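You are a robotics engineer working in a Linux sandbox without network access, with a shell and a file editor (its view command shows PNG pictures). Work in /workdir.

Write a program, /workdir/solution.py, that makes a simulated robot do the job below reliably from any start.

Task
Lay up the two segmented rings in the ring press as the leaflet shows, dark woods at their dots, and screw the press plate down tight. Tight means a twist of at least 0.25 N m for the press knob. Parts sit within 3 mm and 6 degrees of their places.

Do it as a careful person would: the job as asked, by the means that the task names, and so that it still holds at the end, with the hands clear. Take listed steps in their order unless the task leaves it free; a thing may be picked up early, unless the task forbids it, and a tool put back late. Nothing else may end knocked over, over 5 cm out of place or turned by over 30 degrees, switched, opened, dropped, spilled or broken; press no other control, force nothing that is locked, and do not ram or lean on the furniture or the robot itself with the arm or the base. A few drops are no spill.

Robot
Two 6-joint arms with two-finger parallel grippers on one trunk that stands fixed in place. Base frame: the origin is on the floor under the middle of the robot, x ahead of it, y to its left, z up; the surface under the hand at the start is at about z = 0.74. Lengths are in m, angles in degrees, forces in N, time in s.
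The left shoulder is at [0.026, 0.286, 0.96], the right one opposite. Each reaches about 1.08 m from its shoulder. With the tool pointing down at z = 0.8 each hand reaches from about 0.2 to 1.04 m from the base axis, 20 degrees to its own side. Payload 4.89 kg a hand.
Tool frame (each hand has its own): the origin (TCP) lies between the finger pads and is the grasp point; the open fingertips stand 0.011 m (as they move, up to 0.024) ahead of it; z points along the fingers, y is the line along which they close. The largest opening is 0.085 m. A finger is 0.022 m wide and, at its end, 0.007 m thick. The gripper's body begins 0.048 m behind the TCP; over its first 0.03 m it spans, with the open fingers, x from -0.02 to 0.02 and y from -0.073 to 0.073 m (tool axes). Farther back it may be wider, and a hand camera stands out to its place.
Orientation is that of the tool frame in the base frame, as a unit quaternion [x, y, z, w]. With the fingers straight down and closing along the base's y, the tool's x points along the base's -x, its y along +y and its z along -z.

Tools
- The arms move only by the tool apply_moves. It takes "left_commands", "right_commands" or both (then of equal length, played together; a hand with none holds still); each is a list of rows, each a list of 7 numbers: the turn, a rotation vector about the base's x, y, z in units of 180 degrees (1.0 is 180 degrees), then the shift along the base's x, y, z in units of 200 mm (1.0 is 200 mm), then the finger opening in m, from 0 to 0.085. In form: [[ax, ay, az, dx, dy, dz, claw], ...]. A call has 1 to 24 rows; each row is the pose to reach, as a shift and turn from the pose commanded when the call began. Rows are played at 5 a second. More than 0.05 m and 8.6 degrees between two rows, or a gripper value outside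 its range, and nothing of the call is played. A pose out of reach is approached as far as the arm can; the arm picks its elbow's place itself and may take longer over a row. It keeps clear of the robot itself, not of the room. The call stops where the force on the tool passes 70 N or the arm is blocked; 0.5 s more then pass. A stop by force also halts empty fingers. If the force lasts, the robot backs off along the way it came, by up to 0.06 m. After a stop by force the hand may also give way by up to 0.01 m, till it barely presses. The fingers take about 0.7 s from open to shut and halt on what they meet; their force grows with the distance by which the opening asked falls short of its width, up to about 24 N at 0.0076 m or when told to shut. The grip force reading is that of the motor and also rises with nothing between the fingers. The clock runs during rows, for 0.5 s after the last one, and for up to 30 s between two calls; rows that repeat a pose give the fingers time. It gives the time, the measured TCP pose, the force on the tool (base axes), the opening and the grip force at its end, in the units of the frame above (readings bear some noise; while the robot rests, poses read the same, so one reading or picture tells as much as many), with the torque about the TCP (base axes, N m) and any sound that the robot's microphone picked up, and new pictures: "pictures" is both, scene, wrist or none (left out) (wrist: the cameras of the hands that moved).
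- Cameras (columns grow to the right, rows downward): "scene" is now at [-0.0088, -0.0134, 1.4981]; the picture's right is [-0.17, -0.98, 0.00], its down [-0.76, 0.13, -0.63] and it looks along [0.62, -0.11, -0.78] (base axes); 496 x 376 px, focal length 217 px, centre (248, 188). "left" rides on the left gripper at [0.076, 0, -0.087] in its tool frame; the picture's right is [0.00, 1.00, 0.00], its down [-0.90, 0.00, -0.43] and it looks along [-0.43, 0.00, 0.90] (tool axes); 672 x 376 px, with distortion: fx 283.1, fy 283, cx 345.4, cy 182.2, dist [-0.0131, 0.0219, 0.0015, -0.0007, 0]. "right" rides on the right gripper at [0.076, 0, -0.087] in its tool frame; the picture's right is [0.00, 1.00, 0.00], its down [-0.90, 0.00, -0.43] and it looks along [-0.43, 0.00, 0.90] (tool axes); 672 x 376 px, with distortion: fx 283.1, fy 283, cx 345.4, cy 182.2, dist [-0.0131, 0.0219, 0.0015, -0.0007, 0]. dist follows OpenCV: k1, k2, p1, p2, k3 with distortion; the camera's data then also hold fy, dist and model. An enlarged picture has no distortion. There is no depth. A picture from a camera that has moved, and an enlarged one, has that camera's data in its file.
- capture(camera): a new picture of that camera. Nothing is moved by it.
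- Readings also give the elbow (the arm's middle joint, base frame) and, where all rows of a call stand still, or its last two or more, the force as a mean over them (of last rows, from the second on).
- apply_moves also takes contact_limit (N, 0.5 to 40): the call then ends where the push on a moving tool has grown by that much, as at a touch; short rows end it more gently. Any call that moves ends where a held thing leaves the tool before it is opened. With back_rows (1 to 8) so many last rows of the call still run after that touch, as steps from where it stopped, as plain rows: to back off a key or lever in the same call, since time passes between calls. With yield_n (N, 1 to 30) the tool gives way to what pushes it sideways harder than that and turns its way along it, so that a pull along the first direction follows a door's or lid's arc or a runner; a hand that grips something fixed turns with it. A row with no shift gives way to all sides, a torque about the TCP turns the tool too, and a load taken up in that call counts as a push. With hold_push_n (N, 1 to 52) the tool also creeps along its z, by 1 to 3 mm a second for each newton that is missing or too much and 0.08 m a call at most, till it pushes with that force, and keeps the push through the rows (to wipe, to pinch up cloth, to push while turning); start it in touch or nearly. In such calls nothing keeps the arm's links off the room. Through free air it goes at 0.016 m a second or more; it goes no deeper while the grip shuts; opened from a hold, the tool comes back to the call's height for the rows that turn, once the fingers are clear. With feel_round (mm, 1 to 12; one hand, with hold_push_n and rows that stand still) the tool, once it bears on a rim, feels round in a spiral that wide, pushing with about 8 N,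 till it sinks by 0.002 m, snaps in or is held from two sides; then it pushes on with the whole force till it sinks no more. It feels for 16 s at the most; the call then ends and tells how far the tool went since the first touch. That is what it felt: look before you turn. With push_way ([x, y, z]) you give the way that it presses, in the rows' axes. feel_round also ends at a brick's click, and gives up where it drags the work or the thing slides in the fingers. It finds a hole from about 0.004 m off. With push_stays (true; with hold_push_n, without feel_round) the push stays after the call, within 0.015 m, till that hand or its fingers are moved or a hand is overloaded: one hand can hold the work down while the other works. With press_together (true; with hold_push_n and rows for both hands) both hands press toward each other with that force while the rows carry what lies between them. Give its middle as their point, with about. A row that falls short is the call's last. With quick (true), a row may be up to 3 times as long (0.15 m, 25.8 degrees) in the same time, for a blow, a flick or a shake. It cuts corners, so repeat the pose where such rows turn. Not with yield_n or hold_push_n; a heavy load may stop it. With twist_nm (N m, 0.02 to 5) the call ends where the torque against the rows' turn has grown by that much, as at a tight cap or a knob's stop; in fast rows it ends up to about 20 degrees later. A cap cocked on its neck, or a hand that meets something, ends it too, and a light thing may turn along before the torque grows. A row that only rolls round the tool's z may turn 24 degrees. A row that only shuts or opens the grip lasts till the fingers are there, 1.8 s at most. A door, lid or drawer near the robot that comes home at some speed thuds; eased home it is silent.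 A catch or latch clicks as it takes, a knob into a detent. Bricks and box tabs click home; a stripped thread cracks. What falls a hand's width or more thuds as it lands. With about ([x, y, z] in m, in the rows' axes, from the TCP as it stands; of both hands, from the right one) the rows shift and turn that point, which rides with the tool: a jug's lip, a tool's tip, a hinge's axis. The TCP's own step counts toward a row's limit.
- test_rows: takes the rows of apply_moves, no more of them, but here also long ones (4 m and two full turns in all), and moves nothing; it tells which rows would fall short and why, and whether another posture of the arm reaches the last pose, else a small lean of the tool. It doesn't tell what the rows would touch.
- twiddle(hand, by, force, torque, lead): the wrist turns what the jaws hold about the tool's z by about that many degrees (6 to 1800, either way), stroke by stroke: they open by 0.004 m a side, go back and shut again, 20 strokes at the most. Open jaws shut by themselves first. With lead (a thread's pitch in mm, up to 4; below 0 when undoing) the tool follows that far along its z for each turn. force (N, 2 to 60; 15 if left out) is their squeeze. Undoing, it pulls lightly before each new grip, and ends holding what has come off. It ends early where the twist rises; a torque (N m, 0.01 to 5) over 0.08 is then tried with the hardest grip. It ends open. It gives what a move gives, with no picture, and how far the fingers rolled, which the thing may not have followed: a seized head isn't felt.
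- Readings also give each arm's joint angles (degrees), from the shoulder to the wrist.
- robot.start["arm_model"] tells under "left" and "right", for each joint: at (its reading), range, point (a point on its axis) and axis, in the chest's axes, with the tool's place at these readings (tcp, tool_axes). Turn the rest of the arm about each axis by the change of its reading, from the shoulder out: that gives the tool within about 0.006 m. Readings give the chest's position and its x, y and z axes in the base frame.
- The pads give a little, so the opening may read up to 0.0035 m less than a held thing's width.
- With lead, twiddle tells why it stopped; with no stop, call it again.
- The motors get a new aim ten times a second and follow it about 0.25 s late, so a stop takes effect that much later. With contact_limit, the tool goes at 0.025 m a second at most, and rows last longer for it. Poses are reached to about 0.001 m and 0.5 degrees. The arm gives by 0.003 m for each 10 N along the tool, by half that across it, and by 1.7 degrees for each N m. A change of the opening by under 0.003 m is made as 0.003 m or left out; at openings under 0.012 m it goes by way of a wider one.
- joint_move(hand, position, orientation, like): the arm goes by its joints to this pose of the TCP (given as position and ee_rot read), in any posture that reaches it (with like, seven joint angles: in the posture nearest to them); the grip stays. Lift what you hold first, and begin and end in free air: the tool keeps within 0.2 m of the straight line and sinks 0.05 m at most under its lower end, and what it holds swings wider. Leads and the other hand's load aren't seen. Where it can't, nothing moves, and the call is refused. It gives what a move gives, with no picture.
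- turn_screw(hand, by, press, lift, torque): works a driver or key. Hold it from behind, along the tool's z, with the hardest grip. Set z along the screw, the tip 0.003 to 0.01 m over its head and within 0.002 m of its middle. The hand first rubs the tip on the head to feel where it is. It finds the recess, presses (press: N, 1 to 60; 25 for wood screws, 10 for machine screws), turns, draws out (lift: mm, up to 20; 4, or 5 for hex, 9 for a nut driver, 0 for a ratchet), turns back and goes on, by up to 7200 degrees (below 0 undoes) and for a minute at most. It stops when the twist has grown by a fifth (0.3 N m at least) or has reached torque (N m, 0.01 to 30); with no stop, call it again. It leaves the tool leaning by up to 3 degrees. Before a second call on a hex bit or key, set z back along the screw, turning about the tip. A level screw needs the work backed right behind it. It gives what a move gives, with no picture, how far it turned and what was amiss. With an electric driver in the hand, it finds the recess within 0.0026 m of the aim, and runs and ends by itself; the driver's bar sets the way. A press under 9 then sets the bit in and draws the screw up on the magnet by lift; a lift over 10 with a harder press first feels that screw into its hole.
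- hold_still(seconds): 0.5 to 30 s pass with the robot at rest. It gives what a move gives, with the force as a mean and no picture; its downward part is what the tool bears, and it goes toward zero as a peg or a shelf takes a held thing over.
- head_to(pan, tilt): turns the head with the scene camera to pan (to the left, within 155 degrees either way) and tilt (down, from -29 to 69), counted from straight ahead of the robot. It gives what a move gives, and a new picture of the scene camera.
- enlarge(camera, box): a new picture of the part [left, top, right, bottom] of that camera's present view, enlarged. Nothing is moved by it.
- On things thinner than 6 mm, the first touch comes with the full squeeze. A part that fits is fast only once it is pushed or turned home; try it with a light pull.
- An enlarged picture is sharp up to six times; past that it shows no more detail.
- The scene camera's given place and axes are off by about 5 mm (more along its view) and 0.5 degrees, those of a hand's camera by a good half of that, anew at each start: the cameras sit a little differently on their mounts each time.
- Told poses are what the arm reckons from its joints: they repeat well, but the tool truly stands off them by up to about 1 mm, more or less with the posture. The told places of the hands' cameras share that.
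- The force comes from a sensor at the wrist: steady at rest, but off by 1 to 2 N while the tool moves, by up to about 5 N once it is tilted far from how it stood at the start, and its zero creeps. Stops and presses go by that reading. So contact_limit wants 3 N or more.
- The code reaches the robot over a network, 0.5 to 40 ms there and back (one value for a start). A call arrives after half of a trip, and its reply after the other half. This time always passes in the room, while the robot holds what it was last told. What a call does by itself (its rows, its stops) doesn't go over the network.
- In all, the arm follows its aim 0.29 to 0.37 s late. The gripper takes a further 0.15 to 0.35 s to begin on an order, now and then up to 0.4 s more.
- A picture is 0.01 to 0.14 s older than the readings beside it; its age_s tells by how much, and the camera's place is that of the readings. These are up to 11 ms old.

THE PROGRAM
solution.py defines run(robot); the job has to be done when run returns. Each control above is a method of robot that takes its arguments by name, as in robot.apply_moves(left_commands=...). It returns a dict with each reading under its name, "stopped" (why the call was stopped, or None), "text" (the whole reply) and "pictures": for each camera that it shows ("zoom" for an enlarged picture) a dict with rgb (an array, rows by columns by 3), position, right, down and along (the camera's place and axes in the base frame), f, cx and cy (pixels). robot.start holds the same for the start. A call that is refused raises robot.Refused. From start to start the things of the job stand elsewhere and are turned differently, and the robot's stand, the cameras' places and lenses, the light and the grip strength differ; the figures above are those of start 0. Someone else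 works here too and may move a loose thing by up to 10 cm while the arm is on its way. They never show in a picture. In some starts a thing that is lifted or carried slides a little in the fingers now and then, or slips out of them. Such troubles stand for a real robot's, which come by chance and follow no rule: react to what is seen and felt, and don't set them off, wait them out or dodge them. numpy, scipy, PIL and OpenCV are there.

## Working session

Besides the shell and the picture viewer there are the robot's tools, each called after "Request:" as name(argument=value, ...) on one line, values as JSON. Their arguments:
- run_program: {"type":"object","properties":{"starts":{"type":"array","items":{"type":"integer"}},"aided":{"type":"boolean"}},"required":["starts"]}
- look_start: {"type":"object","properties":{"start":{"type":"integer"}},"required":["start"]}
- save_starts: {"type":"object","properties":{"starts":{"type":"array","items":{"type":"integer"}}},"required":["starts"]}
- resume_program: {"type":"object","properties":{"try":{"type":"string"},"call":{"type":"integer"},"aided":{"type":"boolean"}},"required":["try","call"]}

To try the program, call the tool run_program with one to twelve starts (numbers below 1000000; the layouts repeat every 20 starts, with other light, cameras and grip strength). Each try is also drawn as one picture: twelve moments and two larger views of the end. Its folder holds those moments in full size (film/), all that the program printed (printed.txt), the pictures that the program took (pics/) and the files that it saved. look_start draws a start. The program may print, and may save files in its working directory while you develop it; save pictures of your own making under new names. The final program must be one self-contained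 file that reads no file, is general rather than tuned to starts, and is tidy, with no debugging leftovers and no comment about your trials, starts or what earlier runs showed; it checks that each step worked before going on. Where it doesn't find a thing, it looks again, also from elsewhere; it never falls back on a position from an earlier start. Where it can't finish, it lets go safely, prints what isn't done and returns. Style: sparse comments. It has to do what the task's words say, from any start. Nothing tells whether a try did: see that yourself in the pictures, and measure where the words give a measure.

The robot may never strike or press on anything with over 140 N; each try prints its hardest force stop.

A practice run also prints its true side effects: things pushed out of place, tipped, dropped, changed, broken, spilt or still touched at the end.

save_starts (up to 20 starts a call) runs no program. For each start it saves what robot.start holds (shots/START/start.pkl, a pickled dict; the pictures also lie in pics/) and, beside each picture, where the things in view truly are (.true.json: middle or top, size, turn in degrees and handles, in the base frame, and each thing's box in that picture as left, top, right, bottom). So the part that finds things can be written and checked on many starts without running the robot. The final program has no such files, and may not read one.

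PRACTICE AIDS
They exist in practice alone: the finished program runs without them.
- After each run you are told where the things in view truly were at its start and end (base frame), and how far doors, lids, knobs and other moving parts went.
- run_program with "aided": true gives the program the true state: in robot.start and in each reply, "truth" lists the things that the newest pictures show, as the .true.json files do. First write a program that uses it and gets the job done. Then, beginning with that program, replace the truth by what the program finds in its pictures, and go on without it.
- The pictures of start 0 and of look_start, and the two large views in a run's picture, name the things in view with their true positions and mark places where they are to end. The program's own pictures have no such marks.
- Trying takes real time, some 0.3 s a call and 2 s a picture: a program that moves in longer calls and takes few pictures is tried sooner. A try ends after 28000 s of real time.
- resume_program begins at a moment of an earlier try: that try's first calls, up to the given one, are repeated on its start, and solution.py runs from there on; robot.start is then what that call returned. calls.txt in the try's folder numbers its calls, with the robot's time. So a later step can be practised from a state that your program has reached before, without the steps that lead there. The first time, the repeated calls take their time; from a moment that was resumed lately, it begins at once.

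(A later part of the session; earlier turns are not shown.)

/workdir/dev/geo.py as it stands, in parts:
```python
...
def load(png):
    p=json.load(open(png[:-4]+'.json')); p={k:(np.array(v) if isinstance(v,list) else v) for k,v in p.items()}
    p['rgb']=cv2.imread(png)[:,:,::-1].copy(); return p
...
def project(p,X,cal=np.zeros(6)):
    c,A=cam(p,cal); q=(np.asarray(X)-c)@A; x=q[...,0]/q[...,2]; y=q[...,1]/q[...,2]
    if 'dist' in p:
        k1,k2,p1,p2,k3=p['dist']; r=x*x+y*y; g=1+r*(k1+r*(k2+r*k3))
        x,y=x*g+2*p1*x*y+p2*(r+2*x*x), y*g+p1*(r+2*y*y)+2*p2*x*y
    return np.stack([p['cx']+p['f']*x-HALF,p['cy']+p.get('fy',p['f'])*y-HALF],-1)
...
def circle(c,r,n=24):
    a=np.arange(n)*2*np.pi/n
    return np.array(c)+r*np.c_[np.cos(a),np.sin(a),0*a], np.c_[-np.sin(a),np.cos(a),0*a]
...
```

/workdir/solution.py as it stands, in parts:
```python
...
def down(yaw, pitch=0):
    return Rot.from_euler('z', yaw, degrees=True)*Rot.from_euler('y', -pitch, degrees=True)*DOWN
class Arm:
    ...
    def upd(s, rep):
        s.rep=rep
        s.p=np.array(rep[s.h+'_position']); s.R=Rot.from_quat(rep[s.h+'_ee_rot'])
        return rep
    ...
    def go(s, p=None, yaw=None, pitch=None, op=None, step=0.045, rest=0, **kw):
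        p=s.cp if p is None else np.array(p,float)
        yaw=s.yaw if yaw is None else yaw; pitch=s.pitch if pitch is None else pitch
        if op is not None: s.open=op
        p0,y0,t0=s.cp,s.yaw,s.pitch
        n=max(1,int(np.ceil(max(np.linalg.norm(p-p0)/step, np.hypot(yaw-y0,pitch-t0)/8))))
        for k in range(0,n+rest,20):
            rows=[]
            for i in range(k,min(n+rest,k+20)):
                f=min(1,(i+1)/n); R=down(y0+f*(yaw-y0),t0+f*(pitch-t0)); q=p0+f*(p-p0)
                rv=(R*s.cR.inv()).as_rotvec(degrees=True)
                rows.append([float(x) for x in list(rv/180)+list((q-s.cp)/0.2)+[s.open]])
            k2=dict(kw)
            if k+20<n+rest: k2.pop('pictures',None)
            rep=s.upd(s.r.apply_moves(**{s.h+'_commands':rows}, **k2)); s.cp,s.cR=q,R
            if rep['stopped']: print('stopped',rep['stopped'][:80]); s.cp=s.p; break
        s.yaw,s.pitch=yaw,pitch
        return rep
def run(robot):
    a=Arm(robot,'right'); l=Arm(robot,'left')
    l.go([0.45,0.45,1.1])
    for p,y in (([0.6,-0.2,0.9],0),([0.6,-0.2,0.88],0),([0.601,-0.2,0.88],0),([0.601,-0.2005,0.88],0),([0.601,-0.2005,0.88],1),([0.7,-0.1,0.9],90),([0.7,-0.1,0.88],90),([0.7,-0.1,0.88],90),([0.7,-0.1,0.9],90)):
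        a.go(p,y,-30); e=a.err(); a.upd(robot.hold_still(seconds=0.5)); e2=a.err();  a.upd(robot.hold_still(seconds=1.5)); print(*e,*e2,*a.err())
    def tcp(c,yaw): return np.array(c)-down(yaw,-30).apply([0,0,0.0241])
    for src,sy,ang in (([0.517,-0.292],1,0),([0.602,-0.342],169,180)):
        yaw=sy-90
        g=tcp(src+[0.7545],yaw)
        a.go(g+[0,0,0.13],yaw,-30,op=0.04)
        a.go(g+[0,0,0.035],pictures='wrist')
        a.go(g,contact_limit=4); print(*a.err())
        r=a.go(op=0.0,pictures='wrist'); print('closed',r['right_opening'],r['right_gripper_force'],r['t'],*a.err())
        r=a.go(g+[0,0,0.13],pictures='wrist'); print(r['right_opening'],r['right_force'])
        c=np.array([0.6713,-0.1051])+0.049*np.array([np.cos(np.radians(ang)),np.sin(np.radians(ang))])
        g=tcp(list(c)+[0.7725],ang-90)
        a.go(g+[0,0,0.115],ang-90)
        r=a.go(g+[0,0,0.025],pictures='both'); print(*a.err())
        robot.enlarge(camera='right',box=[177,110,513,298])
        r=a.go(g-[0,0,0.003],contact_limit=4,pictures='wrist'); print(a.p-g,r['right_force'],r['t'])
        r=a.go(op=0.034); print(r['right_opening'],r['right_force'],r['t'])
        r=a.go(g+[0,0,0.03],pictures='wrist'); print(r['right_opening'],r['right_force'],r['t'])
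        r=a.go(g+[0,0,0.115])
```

View /workdir/pics/a.png

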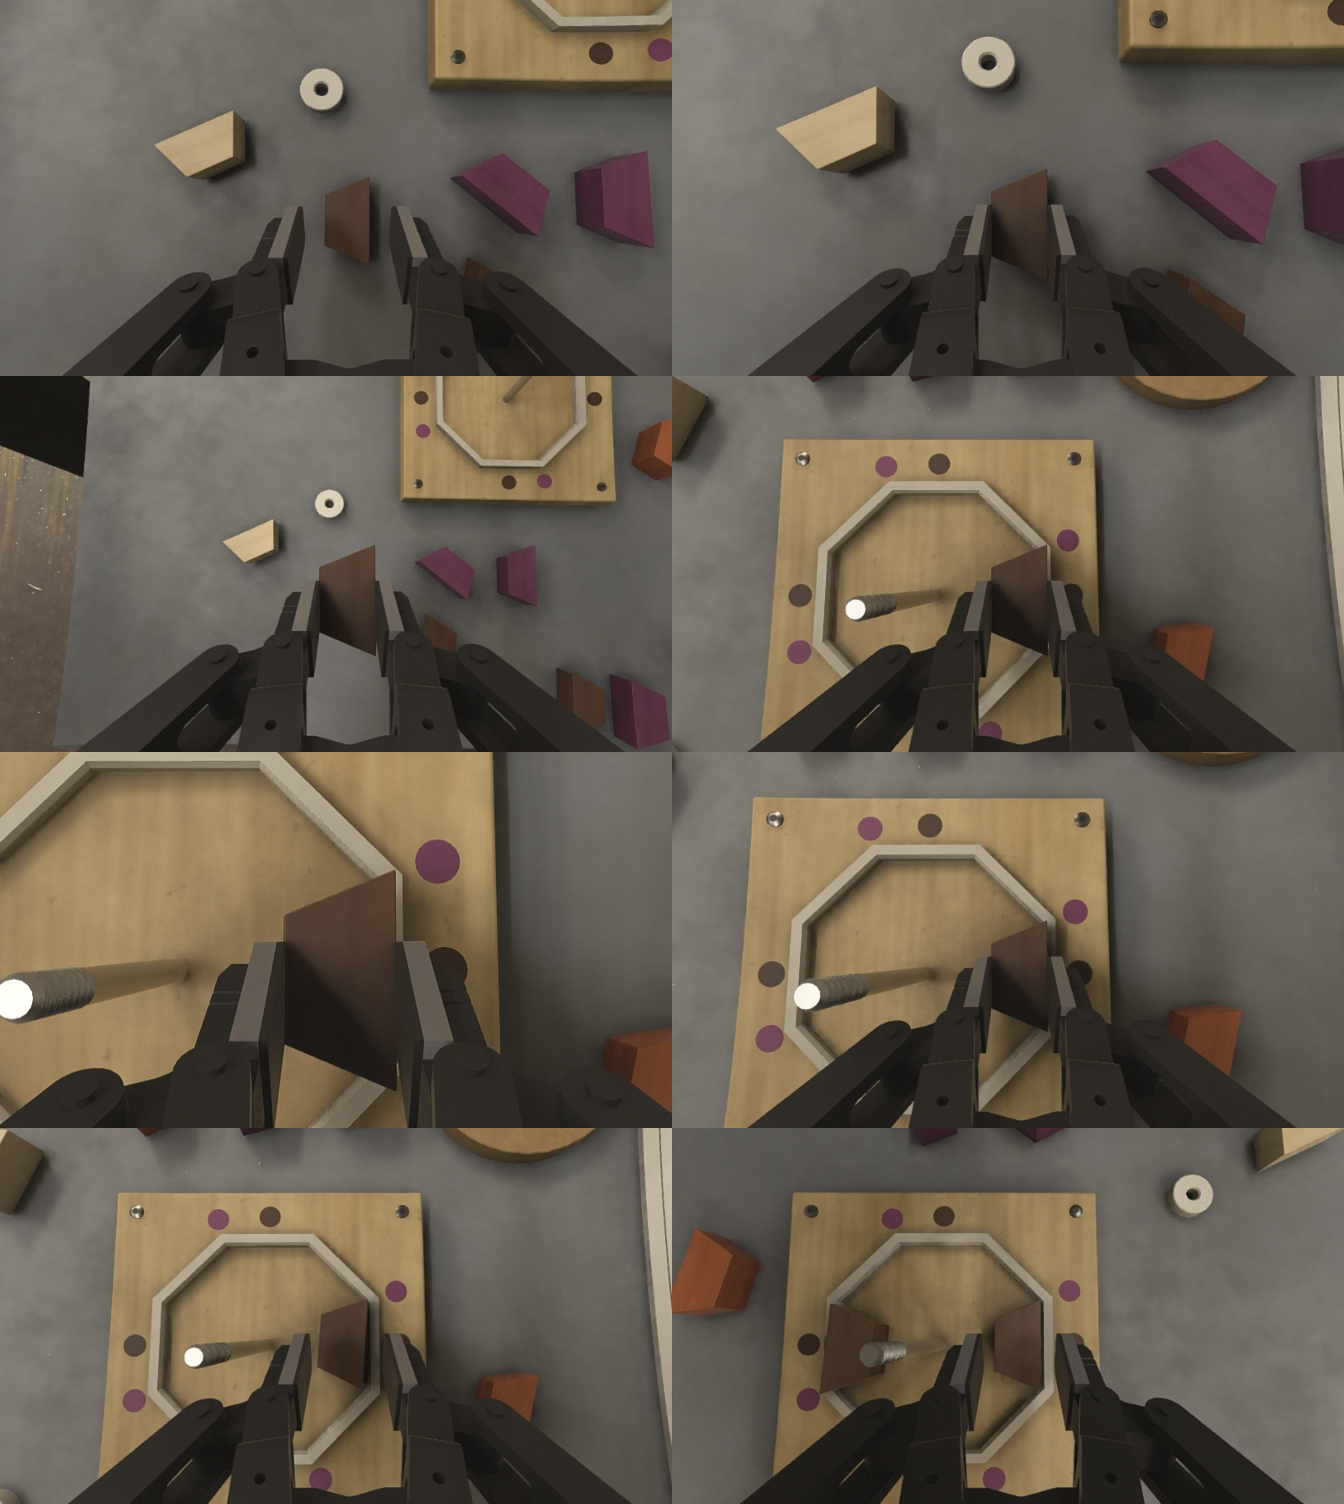

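```bash
cd /workdir/dev; python3 -c "import matplotlib; print(matplotlib.__version__)"; cat > col.py <<'E'
from geo import *
import pickle
np.set_printoptions(precision=2,suppress=True,linewidth=150)
C=np.load('pressxy.npy'); S={}
def feat(rgb):
    l=np.log(cv2.GaussianBlur(rgb.astype(np.float32),(0,0),0.8)+4)
    return np.dstack([l[...,0]-l[...,1],l[...,1]-l[...,2],l.mean(2)])
for s in range(20):
    d=pickle.load(open(f'../shots/{s}/start.pkl','rb'))
    for c in ('right','left'):
        p=d['pictures'][c]; F=feat(p['rgb'])
        def samp(X):
            uv=project(p,np.array(X)).round().astype(int); ok=(uv[:,0]>3)&(uv[:,0]<668)&(uv[:,1]>3)&(uv[:,1]<215); uv=uv[ok]
            return F[uv[:,1],uv[:,0]]
        g=np.random.uniform(-0.3,0.3,(3000,3)); g[:,2]=-0.018; t=samp(C[s]+g); t0=np.median(t,0)
        S.setdefault('table0',[]).append(t0)
        m=np.linalg.norm(t[:,:2]-t0[:2],axis=1)<0.12
        S.setdefault('tablesd',[]).append(t[m].std(0))
        for th in json.load(open(f'../shots/{s}/pics/000_{c}.true.json'))['things']:
            v=samp([np.array(th['centre'])+[0,0,0.01]])
            if len(v): S.setdefault(th['name'],[]).append(v[0]-t0)
        for nm,X in (('press',[[0.04,0.03,0],[-0.04,0,0],[0,-0.04,0]]),('plate',[[0.15,0.18,-0.006]]),('fence',[[-0.067,0,0.006]])):
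            for v in samp(C[s]+X): S.setdefault(nm,[]).append(v-t0)
for k,v in S.items():
    v=np.array(v); print(k,len(v),*[np.percentile(v[:,i],[2,20,50,80,98]) for i in range(3)])
im=np.full((700,900,3),255,np.uint8)
for (k,v),col in zip([(k,v) for k,v in S.items() if 'table' not in k],[(0,0,0),(0,160,0),(200,0,200),(0,100,255),(255,0,0),(0,200,200),(150,150,150)]):
    print(k,col)
    for a,b,l in v: cv2.circle(im,(int(100+a*700),int(450-b*600)),2,col,-1)
cv2.drawMarker(im,(100,450),(0,0,255))
cv2.imwrite('../pics/a.png',im)
E
python3 col.py
```

```text
table0 40 [-0.06 -0.01  0.01  0.03  0.07] [-0.08  0.02  0.04  0.07  0.1 ] [4.48 4.57 4.65 4.82 4.99]
tablesd 40 [0.01 0.01 0.01 0.02 0.02] [0.01 0.01 0.02 0.02 0.03] [0.11 0.13 0.14 0.16 0.19]
walnut segment 94 [0.18 0.22 0.26 0.27 0.29] [0.12 0.18 0.22 0.24 0.26] [-0.68 -0.54 -0.47 -0.37 -0.19]
maple segment 101 [0.05 0.1  0.1  0.11 0.11] [0.18 0.22 0.23 0.24 0.26] [0.33 0.4  0.43 0.47 0.52]
purpleheart segment 88 [0.39 0.47 0.5  0.52 0.55] [-0.37 -0.34 -0.32 -0.3  -0.24] [-0.48 -0.36 -0.31 -0.26 -0.13]
cherry segment 79 [0.45 0.51 0.53 0.54 0.55] [0.3  0.37 0.4  0.42 0.44] [-0.36 -0.27 -0.2  -0.16 -0.07]
press 94 [0.06 0.14 0.15 0.15 0.16] [0.11 0.31 0.33 0.34 0.35] [-0.2   0.05  0.12  0.19  0.26]
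fence 35 [0.02 0.04 0.06 0.09 0.13] [0.08 0.09 0.11 0.19 0.27] [-0.05  0.07  0.28  0.39  0.48]
plate 6 [0.15 0.18 0.19 0.19 0.2 ] [0.31 0.32 0.33 0.36 0.36] [-0.09 -0.09 -0.01 -0.   -0.  ]
walnut segment (0, 0, 0)
maple segment (0, 160, 0)
purpleheart segment (200, 0, 200)
cherry segment (0, 100, 255)
press (255, 0, 0)
fence (0, 200, 200)
plate (150, 150, 150)Traceback (most recent call last):
  File "<string>", line 1, in <module>
    import matplotlib; print(matplotlib.__version__)
    ^^^^^^^^^^^^^^^^^
ModuleNotFoundError: No module named 'matplotlib'
```

```bash
mkdir -p /workdir/src; cd /workdir/src; cat > 10_head.py <<'E'
"""Lay up two segmented rings in the ring press and screw the press plate down."""
import itertools
from dataclasses import dataclass, field

import cv2
import numpy as np
from scipy.optimize import linear_sum_assignment
from scipy.spatial.transform import Rotation as Rot

UP = np.array([0.0, 0.0, 1.0])
TABLE_GUESS = 0.74

# Sizes of the press and the parts, in m.
BASE_HALF, BASE_H = 0.100, 0.018
FENCE_IN, FENCE_TOP_IN, FENCE_OUT, FENCE_H = 0.063, 0.0644, 0.070, 0.006
DOT_R, BROWN_DOT_AT, PURPLE_DOT_AT = 0.007, 0.0833, 0.0883
ROD_R, ROD_H, PITCH_MM = 0.004, 0.087, 1.25
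SEG_W, SEG_H = 0.026, 0.020
SEG_LENGTH = {"walnut": 0.051, "maple": 0.051, "purpleheart": 0.056, "cherry": 0.056}
PLATE_R, PLATE_H, HUB_R, HUB_TOP = 0.070, 0.012, 0.018, 0.030
WASHER_R, WASHER_H, BORE_R = 0.014, 0.008, 0.0044
KNOB_R, KNOB_LOBE, KNOB_NECK, KNOB_H = 0.021, 0.0018, 0.0155, 0.0265
HEIGHT = {**dict.fromkeys(SEG_LENGTH, SEG_H), "plate": HUB_TOP, "washer": WASHER_H, "knob": KNOB_H}

# wood: (ring, angle of its first place from a brown dot, radius of a segment's middle)
LAYUP = {
    "walnut": (0, 0.0, 0.0493),
    "maple": (0, 45.0, 0.0493),
    "purpleheart": (1, 22.5, 0.0555),
    "cherry": (1, 67.5, 0.0555),
}


class Trouble(Exception):
    """A step did not work."""


def rot_z(degrees):
    c, s = np.cos(np.radians(degrees)), np.sin(np.radians(degrees))
    return np.array([[c, -s, 0], [s, c, 0], [0, 0, 1]])


def rot_y(degrees):
    c, s = np.cos(np.radians(degrees)), np.sin(np.radians(degrees))
    return np.array([[c, 0, s], [0, 1, 0], [-s, 0, c]])


def heading(degrees):
    return rot_z(degrees)[:, 0]


def bearing(v):
    return np.degrees(np.arctan2(v[1], v[0]))


def wrap(degrees, period=360.0):
    return (degrees + period / 2) % period - period / 2


def flat_distance(a, b):
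    return np.hypot(a[0] - b[0], a[1] - b[1])


def ring_of(radius, count, start=0.0):
    a = np.radians(start) + np.arange(count) * 2 * np.pi / count
    return np.c_[radius * np.cos(a), radius * np.sin(a), np.zeros(count)]


def box(x, y, z):
    return np.array(list(itertools.product(x, y, z)))

E
cat > 20_arm.py <<'E'

# ---------------------------------------------------------------- hands

LENS = np.array([0.076, 0.0, -0.087])
LENS_TILT = 25.6
WIDE = 0.085


@dataclass(frozen=True)
class Pose:
    """A TCP pose. A positive lean lifts the camera's side of the hand; yaw counts whole turns."""
    at: np.ndarray
    yaw: float = 0.0
    lean: float = 0.0

    @property
    def axes(self):
        return rot_z(self.yaw) @ rot_y(180 + self.lean)

    def moved(self, shift=0.0, yaw=0.0, lean=0.0):
        return Pose(self.at + shift, self.yaw + yaw, self.lean + lean)

    def level(self, z):
        return self.moved((z - self.at[2]) * UP)

    def toward(self, other, share):
        return self.moved(share * (other.at - self.at), share * (other.yaw - self.yaw),
                          share * (other.lean - self.lean))

    def steps_to(self, other, stride, turn=8.0):
        count = max(np.linalg.norm(other.at - self.at) / stride,
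                    np.hypot(other.yaw - self.yaw, other.lean - self.lean) / turn)
        count = max(1, int(np.ceil(count)))
        return [self.toward(other, (i + 1) / count) for i in range(count)]


def pose_with(point, target, yaw, lean):
    """The pose that brings a point of the tool frame to the target."""
    return Pose(target - Pose(target, yaw, lean).axes @ point, yaw, lean)


def tip_reach(opening):
    return np.sqrt(0.0575 ** 2 - (opening / 2 - 0.0055) ** 2) - 0.0329


def finger_solids(opening):
    """Convex pieces of both fingers and the palm, as corners in the tool frame."""
    h, tip = opening / 2, tip_reach(opening)
    one = [
        box((-0.011, 0.011), (h, h + 0.0075), (tip - 0.038, tip)),
        box((-0.0075, 0.0075), (h, h + 0.0135), (tip - 0.040, tip - 0.006)),
        box((-0.0145, 0.0145), (h + 0.001, h + 0.033), (tip - 0.058, tip - 0.040)),
        np.vstack([box((-0.0135, 0.0135), (h + 0.019, h + 0.033), [tip - 0.052]),
                   box((-0.0135, 0.0135), (0.045, 0.071), [-0.085])]),
        np.vstack([box((-0.0195, 0.0195), (h + 0.001, h + 0.016), [tip - 0.046]),
                   box((-0.0195, 0.0195), (0.005, 0.021), [-0.080])]),
    ]
    palm = np.vstack([box((-0.018, 0.018), (-0.020, 0.020), [-0.048]),
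                      box((-0.018, 0.018), (-0.044, 0.044), [-0.085])])
    return one + [solid * [1, -1, 1] for solid in one] + [palm]


WRIST_SOLIDS = [
    box((-0.038, 0.038), (-0.040, 0.040), (-0.200, -0.090)),
    box((-0.055, 0.055), (-0.055, 0.055), (-0.310, -0.190)),
    box((0.064, 0.103), (-0.030, 0.030), (-0.116, -0.077)),
    box((-0.057, -0.033), (-0.015, 0.015), (-0.117, -0.074)),
]


def edge_points(solids, spacing):
    """Points along all lines between the corners of each solid."""
    points = [np.linspace(a, b, 2 + int(np.linalg.norm(a - b) / spacing))
              for solid in solids for a, b in itertools.combinations(solid, 2)]
    points = np.vstack(points)
    return points[np.unique(np.round(points / spacing * 2), axis=0, return_index=True)[1]]


class Arm:
    UPPER_AND_FORE, WRIST_ASIDE, WRIST_AHEAD, WRIST_TO_TCP = 0.817, 0.127, 0.100, 0.242

    def __init__(self, robot, side):
        start = robot.start
        self.robot, self.side = robot, side
        self.sign = 1 if side == "left" else -1
        self.shoulder = np.add(start["chest position"], start["arm_model"][side]["point"][0])
        self.home = Pose(np.array([0.42, 0.45 * self.sign, 1.10]))
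        self.mount = np.zeros(6)
        self.grip = WIDE
        self.read(start)
        self.aim_at, self.aim_axes = self.at, self.axes
        self.pose = self.measured()

    def read(self, reply):
        self.reply = reply
        self.at = np.array(reply[self.side + "_position"])
        self.axes = Rot.from_quat(reply[self.side + "_ee_rot"]).as_matrix()
        self.opening = reply[self.side + "_opening"]
        self.force = np.array(reply[self.side + "_force"])
        self.joints = reply[self.side + "_joint angles"]

    def measured(self):
        near = self.sign * (self.joints[6] - self.joints[0])
        yaw = near + wrap(bearing(self.axes[:, 1]) - 90 - near)
        along = rot_z(-yaw) @ self.axes[:, 2]
        return Pose(self.at, yaw, np.degrees(np.arctan2(-along[0], -along[2])))

    def slack(self, pose):
        """How well the pose lies within the arm's reach and its wrist's range; below 0 it does not."""
        axes = pose.axes
        wrist = pose.at - self.WRIST_TO_TCP * axes[:, 2] - self.shoulder
        out = max(np.hypot(*wrist[:2]), 0.2)
        swing = bearing(wrist) + self.sign * np.degrees(np.arcsin(self.WRIST_ASIDE / out))
        aside = heading(swing + 90)
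        ahead = np.cross(axes[:, 2], aside)
        ahead /= np.linalg.norm(ahead)
        span = np.linalg.norm(wrist - self.WRIST_AHEAD * ahead + self.sign * self.WRIST_ASIDE * aside)
        roll = np.degrees(np.arctan2(-ahead @ axes[:, 1], -ahead @ axes[:, 0]))
        roll = pose.yaw - swing + wrap(roll - pose.yaw + swing)
        return min(self.UPPER_AND_FORE - 0.008 - span, span - 0.22, (171 - abs(roll)) * 0.003,
                   self.sign * pose.at[1] + 0.25)

    def go(self, *poses, grip=None, stride=0.04, settle=0, **options):
        """Play a path through the poses. Returns whether it ran to its end."""
        if grip is not None:
            self.grip = grip
        path = []
        for start, end in zip((self.pose,) + poses, poses or (self.pose,)):
            path += start.steps_to(end, stride)
        path += path[-1:] * settle
        for first in range(0, len(path), 20):
            if not self.play(path[first:first + 20], options):
                return False
        return True

    def play(self, path, options):
        rows = [[*Rot.from_matrix(pose.axes @ self.aim_axes.T).as_rotvec() / np.pi,
                 *(pose.at - self.aim_at) / 0.2, self.grip] for pose in path]
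        commands = {self.side + "_commands": np.array(rows).tolist()}
        self.read(self.robot.apply_moves(**commands, **options))
        end = path[-1]
        miss = Rot.from_matrix(self.axes @ end.axes.T)
        arrived = np.linalg.norm(self.at - end.at) < 0.004 and np.degrees(miss.magnitude()) < 2
        if self.reply["stopped"] or not arrived:
            self.resync()
            return False
        # The commanded pose is not reported, so its estimate is drawn gently to the readings.
        self.pose = end
        self.aim_at = end.at + 0.2 * (self.at - end.at)
        self.aim_axes = Rot.from_rotvec(0.2 * miss.as_rotvec()).as_matrix() @ end.axes
        return True

    def resync(self):
        self.aim_at, self.aim_axes, self.pose = self.at, self.axes, self.measured()

    def shot(self, zoom=None):
        """A picture of the hand's camera, or of the box zoom in it."""
        if zoom is None:
            reply = self.robot.capture(camera=self.side)
        else:
            reply = self.robot.enlarge(camera=self.side, box=zoom)
        return self.framed(reply["pictures"]["zoom" if zoom else self.side])

    def framed(self, picture):
        shot = Shot(picture, self.mount)
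        shot.cover([self.at + solid @ self.axes.T for solid in finger_solids(self.opening)], 0.002)
        return shot

E
cat > 30_shot.py <<'E'

# ---------------------------------------------------------------- pictures

class Shot:
    """A picture with its camera; mount is the camera's error on its bracket (shift, turn)."""

    def __init__(self, picture, mount=np.zeros(6)):
        self.rgb = cv2.GaussianBlur(np.asarray(picture["rgb"], np.float32), (0, 0), 0.8)
        self.size = np.array(self.rgb.shape[1::-1])
        self.focal = np.array([picture["f"], picture.get("fy", picture["f"])])
        self.centre = np.array([picture["cx"], picture["cy"]]) - 0.5
        self.distortion = picture.get("dist")
        self.told_at = np.array(picture["position"])
        self.told_axes = Rot.from_matrix(np.c_[picture["right"], picture["down"], picture["along"]]).as_matrix()
        self.covered = np.zeros(self.rgb.shape[:2], np.uint8)
        self.remount(mount)

    def remount(self, mount):
        self.at = self.told_at + self.told_axes @ mount[:3]
        self.axes = self.told_axes @ Rot.from_rotvec(mount[3:]).as_matrix()

    def project(self, points):
        local = (points - self.at) @ self.axes
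        xy = np.clip(local[..., :2] / np.maximum(local[..., 2:], 0.01), -4, 4)
        if self.distortion is not None:
            k1, k2, p1, p2, k3 = self.distortion
            x, y = xy[..., 0], xy[..., 1]
            r = np.minimum(x * x + y * y, 2.5)
            gain = 1 + r * (k1 + r * (k2 + r * k3))
            xy = np.stack([x * gain + 2 * p1 * x * y + p2 * (r + 2 * x * x),
                           y * gain + 2 * p2 * x * y + p1 * (r + 2 * y * y)], -1)
        return xy * self.focal + self.centre

    def pixels_per_metre(self, point):
        return self.focal[0] / max((point - self.at) @ self.axes[:, 2], 0.02)

    def stencil(self, solids, margin=0.0):
        mask = np.zeros_like(self.covered)
        for solid in solids:
            hull = cv2.convexHull(np.round(self.project(solid) * 8).astype(np.int32))
            cv2.fillConvexPoly(mask, hull, 1, shift=3)
            if margin:
                width = int(2 * margin * self.pixels_per_metre(solid.mean(0))) + 1
                cv2.polylines(mask, [hull], True, 1, width, shift=3)
        return mask

    def cover(self, solids, margin):
        self.covered |= self.stencil(solids, margin)

    def sample(self, image, uv):
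        flat = uv.reshape(-1, uv.shape[-2], 2).astype(np.float32)
        values = cv2.remap(image, flat[..., 0], flat[..., 1], cv2.INTER_LINEAR, borderMode=cv2.BORDER_REPLICATE)
        return values.reshape(uv.shape[:-1] + image.shape[2:])

    def sees(self, uv, mask=None):
        inside = ((uv > 2) & (uv < self.size - 3)).all(-1)
        covered = self.covered if mask is None else self.covered | mask
        return inside & (self.sample(covered, uv) == 0)

    def tones(self, table_points):
        """Redness, yellowness and lightness of each pixel, counted from those of the grey table."""
        log = np.log(self.rgb + 4)
        tones = np.dstack([log[..., 0] - log[..., 1], log[..., 1] - log[..., 2], log.mean(2)])
        uv = self.project(table_points)
        seen = self.sample(tones, uv)[self.sees(uv)]
        grey = np.array([0.01, 0.03, np.median(tones[..., 2])])
        for spread in (0.16, 0.10, 0.06):
            near = seen[np.linalg.norm(seen[:, :2] - grey[:2], axis=1) < spread]
            if len(near) > 10:
                grey = np.median(near, 0)
        return tones - grey.astype(np.float32)

    def nearest_edges(self, uv, normals, reach):
        """Offsets along the normals to the clearest edges within reach pixels, and their contrast."""
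        along = np.arange(-reach - 1.5, reach + 1.51, 0.5)
        profile = self.sample(np.sqrt(self.rgb), uv[:, None] + normals[:, None] * along[:, None])
        contrast = np.linalg.norm(profile[:, 4:] - profile[:, :-4], axis=2)
        along = along[2:-2]
        middle = contrast[:, 1:-1]
        peaks = (middle >= contrast[:, :-2]) & (middle >= contrast[:, 2:])
        best = (peaks * np.sqrt(middle) * np.exp(-(along[1:-1] / reach) ** 2)).argmax(1)
        rows = np.arange(len(uv))
        before, top, after = (contrast[rows, best + k] for k in range(3))
        fine = np.clip(0.5 * (before - after) / (before - 2 * top + after - 1e-6), -1, 1)
        return along[best + 1] + 0.5 * fine, top * peaks[rows, best]


def table_grid(middle, half_x, half_y, z, cell):
    x, y = np.meshgrid(np.arange(-half_x, half_x, cell), np.arange(-half_y, half_y, cell), indexing="ij")
    return np.dstack([x + middle[0], y + middle[1], np.full_like(x, z)])


def circle_edges(middle, radius, count=20):
    """Edges are arrays of points, each with a second point a little way along the edge."""
    return np.stack([ring_of(radius, count), ring_of(radius, count, 1.0)], 1) + middle


def line_edges(a, b, count=8):
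    shares = np.linspace(0.1, 0.9, count)[:, None, None] + np.array([[0.0], [0.01]])
    return a + shares * (b - a)


def fit_edges(views, start, spread, reaches):
    """Fit parameters so that model edges fall on picture edges.

    views: (shot, mask, edges) each, with edges(parameters) giving the model's edges for that shot.
    spread: how far each parameter may be expected from its start. reaches: search widths in pixels.
    Returns the parameters and, for each view, which edge points were seen and which were met.
    """
    start, spread = np.array(start, float), np.array(spread, float)
    x = start.copy()
    for reach in reaches:
        slopes, gaps, weights, report = [], [], [], []
        for shot, mask, edges in views:
            trials = [shot.project(edges(x + nudge)[:, 0]) for nudge in np.diag(spread * 1e-2)]
            ends = shot.project(edges(x))
            uv, tangents = ends[:, 0], ends[:, 1] - ends[:, 0]
            normals = tangents[:, ::-1] * [1, -1] / (np.linalg.norm(tangents, axis=1, keepdims=True) + 1e-9)
            gap, contrast = shot.nearest_edges(uv, normals, reach)
            seen = shot.sees(uv, mask)
            slopes.append(np.array([((t - uv) * normals).sum(1) * 1e2 for t in trials]).T)
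            gaps.append(gap)
            weights.append(seen * np.clip((contrast - 0.12) / 0.6, 0, 1))
            report.append((seen, seen & (contrast > 0.2) & (np.abs(gap) < 1.0)))
        slope, gap, weight = np.vstack(slopes), np.concatenate(gaps), np.concatenate(weights)
        step = np.zeros(len(x))
        for softness in (0.6, 0.3, 0.15, 0.15):
            w = weight / (1 + ((gap - slope @ step) / max(0.4, softness * reach)) ** 2)
            step = np.linalg.solve(slope.T @ (slope * w[:, None]) + np.eye(len(x)),
                                   slope.T @ (w * gap) - (x - start) / spread)
        x += step * spread
    return x, report


# ---------------------------------------------------------------- the press

def octagon(apothem, yaw):
    return ring_of(apothem / np.cos(np.pi / 8), 8, yaw + 22.5)


def press_edges(x):
    """Edges of the dots and the fence; x is the middle of the base's top and the angle of a brown dot."""
    middle, yaw = x[:3], x[3]
    dots = np.vstack([ring_of(BROWN_DOT_AT, 4, yaw), ring_of(PURPLE_DOT_AT, 4, yaw + 22.5)]) + middle
    edges = [circle_edges(dot, DOT_R, 16) for dot in dots]
    for apothem in (FENCE_OUT, FENCE_TOP_IN):
        corners = octagon(apothem, yaw) + middle + FENCE_H * UP
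        edges += [line_edges(corners[i - 1], corners[i], 6) for i in range(8)]
    return np.vstack(edges)


def spot_press(shot):
    """The best match of the empty press in a picture: its score and pose."""
    cell, z = 0.0025, TABLE_GUESS + BASE_H
    grid = table_grid((0.68, 0.0), 0.45, 0.55, z, cell)
    uv = shot.project(grid)
    tones = shot.sample(shot.tones(grid[::6, ::6]), uv) * shot.sees(uv)[..., None]
    wood = np.clip(tones[..., 1], -0.2, 0.35) * (tones[..., 2] > -0.35)
    patch = table_grid((0, 0), 0.115, 0.115, 0.0, cell)
    best = (-1.0, None)
    for yaw in range(-45, 45, 3):
        local = patch @ rot_z(yaw)
        model = (np.abs(local).max(2) < BASE_HALF).astype(np.float32)
        apothem = (local @ ring_of(1, 8).T).max(2)
        model[(apothem > FENCE_IN) & (apothem < FENCE_OUT)] = 0.3
        for dot in np.vstack([ring_of(BROWN_DOT_AT, 4), ring_of(PURPLE_DOT_AT, 4, 22.5)]):
            model[np.linalg.norm(local - dot, axis=2) < DOT_R] = -0.3
        match = cv2.matchTemplate(wood.astype(np.float32), model, cv2.TM_CCOEFF_NORMED)
        i, j = np.unravel_index(match.argmax(), match.shape)
        if match[i, j] > best[0]:
            best = (match[i, j], np.append(grid[i, j] - patch[0, 0], yaw))
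    return best


def fit_press(shot, guess, spread, reaches, mask=None):
    """The press's pose as this picture shows it, and the share of its visible edges that were met."""
    pose, [(seen, met)] = fit_edges([(shot, mask, press_edges)], guess, spread, reaches)
    return pose, met.sum() / max(seen.sum(), 40)


def calibrate(shots, guess):
    """The press's pose and the camera's mounting error, from pictures at different turns of the hand."""
    def edges_for(shot):
        def edges(x):
            shot.remount(x[4:])
            return press_edges(x[:4])
        return edges

    spread = [0.01, 0.01, 0.003, 3] + [0.003] * 3 + [0.005] * 3
    x, report = fit_edges([(shot, None, edges_for(shot)) for shot in shots],
                          np.append(guess, np.zeros(6)), spread, (7, 5, 4, 3, 2, 2, 2))
    for shot in shots:
        shot.remount(x[4:])
    seen, met = (sum(r[k].sum() for r in report) for k in (0, 1))
    return x[:4], x[4:], met / max(seen, 200)

E
cat > /workdir/dev/t_survey.py <<'E'
import pickle
np.set_printoptions(precision=4,suppress=True,linewidth=150)
def eye(point, target, yaw, lean): return pose_with(LENS, target, yaw, lean)
def run(robot):
    arms=[Arm(robot,s) for s in ('left','right')]
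    shots=[a.framed(robot.start['pictures'][a.side]) for a in arms]+[Shot(robot.start['pictures']['scene'])]
    found=[spot_press(s) for s in shots]
    print([(round(float(a),2),b) for a,b in found])
    score,press=max(found,key=lambda f:f[0])
    for a in arms: a.go(a.home)
    rec=[]
    for a in arms:
        shots=[]
        def take(pose,grip):
            ok=a.go(pose,grip=grip,settle=1)
            if not ok: print('short',a.side,pose,a.slack(pose),a.reply['text'][-300:])
            r=robot.capture(camera=a.side); rec.append((a.side,r['pictures'][a.side],a.at,a.axes,a.opening))
            return a.framed(r['pictures'][a.side])
        s=a.sign
        for yaw,lean in ((s*60,15),(-s*110,15),(-s*20,-20)):
            look=Pose(press[:3],yaw,lean).axes@rot_y(-LENS_TILT+8)[:,2]
            p=pose_with(LENS,press[:3]-0.25*look,yaw,lean)
            shots.append(take(p,WIDE)); print(a.side,p.at,round(a.slack(p),3),a.joints)
        shots.append(take(Pose(press[:3]+0.14*UP,-s*20,0),WIDE))
        g,q=fit_press(shots[0],press,[0.01,0.01,0.002,3],(10,7,5,3,2))
        pr,a.mount,q2=calibrate(shots,g); print(a.side,'cal',g,round(q,2),pr,a.mount,round(q2,2))
        for sh in shots:
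            l,q=fit_press(sh,pr,[0.002,0.002,0.001,0.5],(3,2,2)); print('   ',((l-pr)*[1e3,1e3,1e3,1]).round(2),round(q,2))
        for dx,lean in ((0.06,-12),(-0.02,3),(-0.12,12),(-0.21,22)):
            take(pose_with(LENS,np.array([press[0]+dx,press[1]+s*0.17,1.05]),0,lean),0.0)
        rec.append((a.side,pr,a.mount))
        a.go(a.home,grip=WIDE)
    pickle.dump(rec,open('rec.pkl','wb'))
E
cd /workdir; cat src/10_head.py src/20_arm.py src/30_shot.py dev/t_survey.py > solution.py; python3 -c "
import solution as S,pickle,time,numpy as np
for s in range(20):
    d=pickle.load(open(f'shots/{s}/start.pkl','rb'))
    class R: start=d
    arms=[S.Arm(R,x) for x in ('left','right')]
    shots=[a.framed(d['pictures'][a.side]) for a in arms]+[S.Shot(d['pictures']['scene'])]
    t=time.time(); f=[S.spot_press(x) for x in shots]
    print(s,*[(round(float(a),2),b[[0,1,3]].round(3).tolist()) for a,b in f],round(time.time()-t,1))
print(arms[0].pose, arms[0].slack(arms[0].pose))
"
```

```text
0 (0.81, [0.67, -0.1, 0.0]) (0.86, [0.67, -0.105, 0.0]) (0.73, [0.67, -0.108, 0.0]) 0.6
1 (0.86, [0.668, 0.047, 0.0]) (0.88, [0.673, 0.047, 0.0]) (0.74, [0.66, 0.045, 0.0]) 0.5
2 (0.73, [0.673, 0.047, 0.0]) (0.81, [0.673, 0.047, 0.0]) (0.76, [0.653, 0.045, 0.0]) 0.5
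3 (0.84, [0.773, -0.053, 0.0]) (0.8, [0.768, -0.053, 0.0]) (0.73, [0.768, -0.058, 0.0]) 0.5
4 (1.0, [0.99, -0.008, -45.0]) (0.64, [0.775, 0.047, 0.0]) (0.76, [0.76, 0.037, 0.0]) 0.5
5 (0.42, [0.69, 0.392, -45.0]) (0.91, [0.618, -0.053, 0.0]) (0.77, [0.615, -0.058, 0.0]) 0.5
6 (0.44, [0.623, 0.03, 0.0]) (0.88, [0.623, -0.003, 0.0]) (0.78, [0.605, -0.01, 0.0]) 0.5
7 (1.0, [1.005, 0.017, -42.0]) (1.0, [1.005, 0.395, -39.0]) (0.74, [0.673, 0.097, 0.0]) 0.5
8 (1.0, [1.005, -0.093, -45.0]) (1.0, [0.995, 0.275, -45.0]) (0.74, [0.77, 0.04, 0.0]) 0.5
9 (0.68, [0.713, -0.098, 0.0]) (0.85, [0.72, -0.108, 0.0]) (0.73, [0.725, -0.11, 0.0]) 0.5
10 (0.47, [0.625, 0.042, 3.0]) (1.0, [0.99, 0.28, -45.0]) (0.76, [0.615, 0.05, 0.0]) 0.5
11 (1.0, [0.998, -0.223, -45.0]) (1.0, [1.013, 0.267, -45.0]) (0.76, [0.61, -0.058, 0.0]) 0.5
12 (0.84, [0.723, 0.097, 0.0]) (0.74, [0.72, 0.095, 0.0]) (0.75, [0.718, 0.095, 0.0]) 0.5
13 (0.69, [0.618, 0.05, 0.0]) (0.9, [0.623, 0.045, 0.0]) (0.77, [0.603, 0.045, 0.0]) 0.5
14 (1.0, [0.968, -0.095, -45.0]) (0.72, [0.67, -0.055, 0.0]) (0.77, [0.67, -0.053, 0.0]) 0.5
15 (0.8, [0.725, -0.06, 0.0]) (1.0, [1.013, 0.312, -45.0]) (0.76, [0.703, -0.06, 0.0]) 0.6
16 (0.81, [0.723, 0.047, 0.0]) (0.67, [0.718, 0.047, 0.0]) (0.74, [0.713, 0.047, 0.0]) 0.5
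17 (0.58, [0.625, -0.003, 0.0]) (1.0, [0.985, 0.265, -45.0]) (0.73, [0.623, 0.002, 0.0]) 0.5
18 (1.0, [1.013, -0.093, -36.0]) (0.91, [0.625, -0.058, 0.0]) (0.75, [0.61, -0.048, 0.0]) 0.5
19 (0.83, [0.668, -0.105, 0.0]) (0.89, [0.673, -0.103, 0.0]) (0.74, [0.673, -0.108, 0.0]) 0.5
Pose(at=array([0.6275, 0.2173, 1.1182]), yaw=np.float64(0.0), lean=np.float64(-0.0)) 0.176961696971766
```

```bash
cd /workdir; python3 - <<'E'
s=open('src/30_shot.py').read()
s=s.replace("""    wood = np.clip(tones[..., 1], -0.2, 0.35) * (tones[..., 2] > -0.35)
""","""    wood = (np.clip(tones[..., 1], -0.2, 0.35) * (tones[..., 2] > -0.35)).astype(np.float32)
""")
s=s.replace("""        match = cv2.matchTemplate(wood.astype(np.float32), model, cv2.TM_CCOEFF_NORMED)
""","""        match = cv2.matchTemplate(wood, model, cv2.TM_CCOEFF_NORMED)
        match *= cv2.matchTemplate(wood, model, cv2.TM_CCOEFF) > 0.1 * model.var() * model.size
""")
open('src/30_shot.py','w').write(s)
E
cat src/10_head.py src/20_arm.py src/30_shot.py dev/t_survey.py > solution.py
```

```text
(no output)
```

Request:
run_program(starts=[4,8])

```text
start 4: the program ran to its end; ended at 50 s after 37 calls; force stops 0; side effects: none; picture: runs/009_start4/film.png
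truly, at the start (base frame, m): walnut segment middle [0.666, -0.108, 0.75], turned 1.0 degrees; walnut segment middle [0.879, -0.242, 0.75], turned 56.0 degrees; walnut segment middle [0.631, 0.249, 0.75], turned -85.0 degrees; walnut segment middle [0.778, -0.243, 0.75], turned -62.0 degrees; maple segment middle [0.589, 0.12, 0.75], turned -86.0 degrees; maple segment middle [0.771, 0.301, 0.75], turned 102.0 degrees; maple segment middle [0.599, -0.19, 0.75], turned 163.0 degrees; maple segment middle [0.585, 0.184, 0.75], turned -71.0 degrees; purpleheart segment middle [0.782, 0.196, 0.75], turned -175.0 degrees; purpleheart segment middle [0.764, -0.103, 0.75], turned -1.0 degrees; purpleheart segment middle [0.615, 0.0, 0.75], turned -16.0 degrees; purpleheart segment middle [0.892, -0.151, 0.75], turned 26.0 degrees; cherry segment middle [0.73, 0.208, 0.75], turned -170.0 degrees; cherry segment middle [0.833, -0.082, 0.75], turned -113.0 degrees; cherry segment middle [0.828, 0.2, 0.75], turned 173.0 degrees; cherry segment middle [0.832, 0.342, 0.75], turned -5.0 degrees
truly, at the end (base frame, m): walnut segment middle [0.666, -0.108, 0.75], turned 1.0 degrees; walnut segment middle [0.879, -0.242, 0.75], turned 56.0 degrees; walnut segment middle [0.631, 0.249, 0.75], turned -85.0 degrees; walnut segment middle [0.778, -0.243, 0.75], turned -62.0 degrees; maple segment middle [0.589, 0.12, 0.75], turned -86.0 degrees; maple segment middle [0.771, 0.301, 0.75], turned 102.0 degrees; maple segment middle [0.599, -0.19, 0.75], turned 163.0 degrees; maple segment middle [0.585, 0.184, 0.75], turned -71.0 degrees; purpleheart segment middle [0.782, 0.196, 0.75], turned -175.0 degrees; purpleheart segment middle [0.764, -0.103, 0.75], turned -1.0 degrees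; purpleheart segment middle [0.615, 0.0, 0.75], turned -16.0 degrees; purpleheart segment middle [0.892, -0.151, 0.75], turned 26.0 degrees; cherry segment middle [0.73, 0.208, 0.75], turned -170.0 degrees; cherry segment middle [0.833, -0.082, 0.75], turned -113.0 degrees; cherry segment middle [0.828, 0.2, 0.75], turned 173.0 degrees; cherry segment middle [0.832, 0.342, 0.75], turned -5.0 degrees
[(0.7, array([0.765 , 0.0425, 0.758 , 0.    ])), (0.64, array([0.775 , 0.0475, 0.758 , 0.    ])), (0.76, array([0.76  , 0.0375, 0.758 , 0.    ]))]
left [0.7798 0.0718 0.904 ] 0.088 [11.8, 47.9, 0.0, 56.8, 100.1, 75.8, 71.3]
left [0.7465 0.0003 0.904 ] 0.077 [26.4, 50.4, 0.0, 52.9, 101.6, 105.0, -83.2]
left [0.7117 0.0551 0.9003] 0.234 [18.8, 33.4, 0.0, 90.9, 144.5, 89.7, -1.1]
left cal [0.7588 0.0368 0.7571 0.0044] 0.29 [ 0.7579  0.0365  0.7562 -0.0909] [ 0.0018  0.0004  0.0016  0.0024 -0.0003 -0.0006] 0.32
    [-0.1   0.23  0.03  0.13] 0.35
    [ 0.2   0.07  0.18 -0.04] 0.31
    [-0.01 -0.1   0.04 -0.08] 0.35
    [-0.35  0.16  0.23  0.05] 0.36
right [0.7798 0.0032 0.904 ] 0.059 [17.0, 53.5, 0.0, 46.7, 96.4, 75.5, 76.3]
short right Pose(at=array([0.7465, 0.0747, 0.904 ]), yaw=110, lean=15) 0.031050477123832354 the arm can: row 12 (row 12: joint 3 at its end (1 is at the shoulder); short by 0.004 m and 8.0 degrees)
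right joints allow a turn about the tool's z of: [170.0, -170.0]
chest position: [-0.0001, -0.0, 0.96]
chest axes: [[1.0, 0.0, 0.0], [0.0, 1.0, 0.0], [0.0, 0.0, 1.0]]
head pan, tilt: [6.9, 47.6]
right [0.7465 0.0747 0.904 ] 0.031 [23.9, 73.7, 0.0, 4.0, 63.2, 90.1, -0.9]
right [0.7117 0.0199 0.9003] 0.193 [24.8, 38.1, 0.0, 82.7, 140.9, 91.7, 4.3]
right cal [ 0.7599  0.0374  0.7612 -0.0031] 0.29 [ 0.7605  0.0381  0.76   -0.1489] [ 0.001   0.0002  0.0004  0.0005 -0.0002  0.0002] 0.31
    [-0.14 -0.    0.12 -0.18] 0.3
    [ 0.25 -1.36  0.3  -0.11] 0.33
    [ 0.26 -0.2  -0.84  0.02] 0.41
    [ 0.77  0.22 -0.05 -0.06] 0.31

start 8: the program ran to its end; ended at 50 s after 37 calls; force stops 0; side effects: none; picture: runs/009_start8/film.png
truly, at the start (base frame, m): walnut segment middle [0.607, -0.151, 0.75], turned 25.0 degrees; walnut segment middle [0.69, -0.135, 0.75], turned -147.0 degrees; walnut segment middle [0.618, 0.237, 0.75], turned -174.0 degrees; walnut segment middle [0.698, -0.229, 0.75], turned -163.0 degrees; maple segment middle [0.61, 0.167, 0.75], turned 67.0 degrees; maple segment middle [0.752, 0.315, 0.75], turned 63.0 degrees; maple segment middle [0.602, -0.232, 0.75], turned -32.0 degrees; maple segment middle [0.607, 0.374, 0.75], turned 134.0 degrees; purpleheart segment middle [0.767, 0.241, 0.75], turned -169.0 degrees; purpleheart segment middle [0.757, -0.138, 0.75], turned 2.0 degrees; purpleheart segment middle [0.606, -0.021, 0.75], turned -158.0 degrees; purpleheart segment middle [0.894, -0.214, 0.75], turned 108.0 degrees; cherry segment middle [0.714, 0.202, 0.75], turned -179.0 degrees; cherry segment middle [0.888, -0.1, 0.75], turned -28.0 degrees; cherry segment middle [0.831, 0.272, 0.75], turned -162.0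 degrees; cherry segment middle [0.87, 0.361, 0.75], turned 57.0 degrees
truly, at the end (base frame, m): walnut segment middle [0.607, -0.151, 0.75], turned 25.0 degrees; walnut segment middle [0.69, -0.135, 0.75], turned -147.0 degrees; walnut segment middle [0.618, 0.237, 0.75], turned -174.0 degrees; walnut segment middle [0.698, -0.229, 0.75], turned -163.0 degrees; maple segment middle [0.61, 0.167, 0.75], turned 67.0 degrees; maple segment middle [0.752, 0.315, 0.75], turned 63.0 degrees; maple segment middle [0.602, -0.232, 0.75], turned -32.0 degrees; maple segment middle [0.607, 0.374, 0.75], turned 134.0 degrees; purpleheart segment middle [0.767, 0.241, 0.75], turned -169.0 degrees; purpleheart segment middle [0.757, -0.138, 0.75], turned 2.0 degrees; purpleheart segment middle [0.606, -0.021, 0.75], turned -158.0 degrees; purpleheart segment middle [0.894, -0.214, 0.75], turned 108.0 degrees; cherry segment middle [0.714, 0.202, 0.75], turned -179.0 degrees; cherry segment middle [0.888, -0.1, 0.75], turned -28.0 degrees; cherry segment middle [0.831, 0.272, 0.75], turned -162.0 degrees; cherry segment middle [0.87, 0.361, 0.75], turned 57.0 degrees
[(0.47, array([0.77 , 0.04 , 0.758, 0.   ])), (0.46, array([0.7725, 0.045 , 0.758 , 0.    ])), (0.74, array([0.77 , 0.04 , 0.758, 0.   ]))]
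left [0.7898 0.0743 0.904 ] 0.079 [11.5, 49.4, 0.0, 54.0, 98.4, 75.7, 70.9]
left [0.7565 0.0028 0.904 ] 0.07 [25.9, 51.6, 0.0, 50.7, 100.6, 105.2, -83.7]
left [0.7217 0.0576 0.9003] 0.227 [18.2, 34.2, 0.0, 89.8, 144.1, 89.2, -1.7]
left cal [0.7725 0.0468 0.7578 0.0787] 0.43 [0.771  0.0459 0.7581 0.221 ] [ 0.0011 -0.0028  0.0022 -0.0011  0.001   0.0017] 0.9
    [ 0.    0.12 -0.25  0.02] 0.9
    [ 0.08 -0.02  0.21 -0.  ] 0.92
    [ 0.02 -0.22 -0.09 -0.03] 0.89
    [-0.1   0.07  0.09 -0.04] 0.9
right [0.7898 0.0057 0.904 ] 0.049 [16.9, 55.2, 0.0, 43.5, 95.1, 75.4, 76.4]
short right Pose(at=array([0.7565, 0.0772, 0.904 ]), yaw=110, lean=15) 0.022078277237094213 s the arm can: row 9 (row 9: joint 3 at its end (1 is at the shoulder); short by 0.004 m and 8.0 degrees)
right joints allow a turn about the tool's z of: [150.0, -190.0]
chest position: [-0.0, 0.0001, 0.96]
chest axes: [[1.0, 0.0, 0.0], [0.0, 1.0, 0.0], [0.0, 0.0, 1.0]]
head pan, tilt: [-1.4, 35.4]
right [0.7565 0.0772 0.904 ] 0.022 [21.5, 74.5, 0.0, 2.7, 63.3, 84.7, 19.1]
right [0.7217 0.0224 0.9003] 0.184 [24.8, 39.4, 0.0, 80.5, 140.0, 92.1, 4.3]
right cal [ 0.772   0.0421  0.7534 -0.3321] 0.9 [ 0.7702  0.0442  0.7582 -0.2731] [ 0.0001 -0.0014 -0.0054  0.0015 -0.002  -0.0017] 0.9
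    [-0.03  0.01  0.01  0.02] 0.9
    [ 0.13  0.06 -0.07 -0.  ] 0.91
    [ 0.05  0.05  0.06 -0.02] 0.91
    [-0.16 -0.09 -0.15  0.  ] 0.9
```

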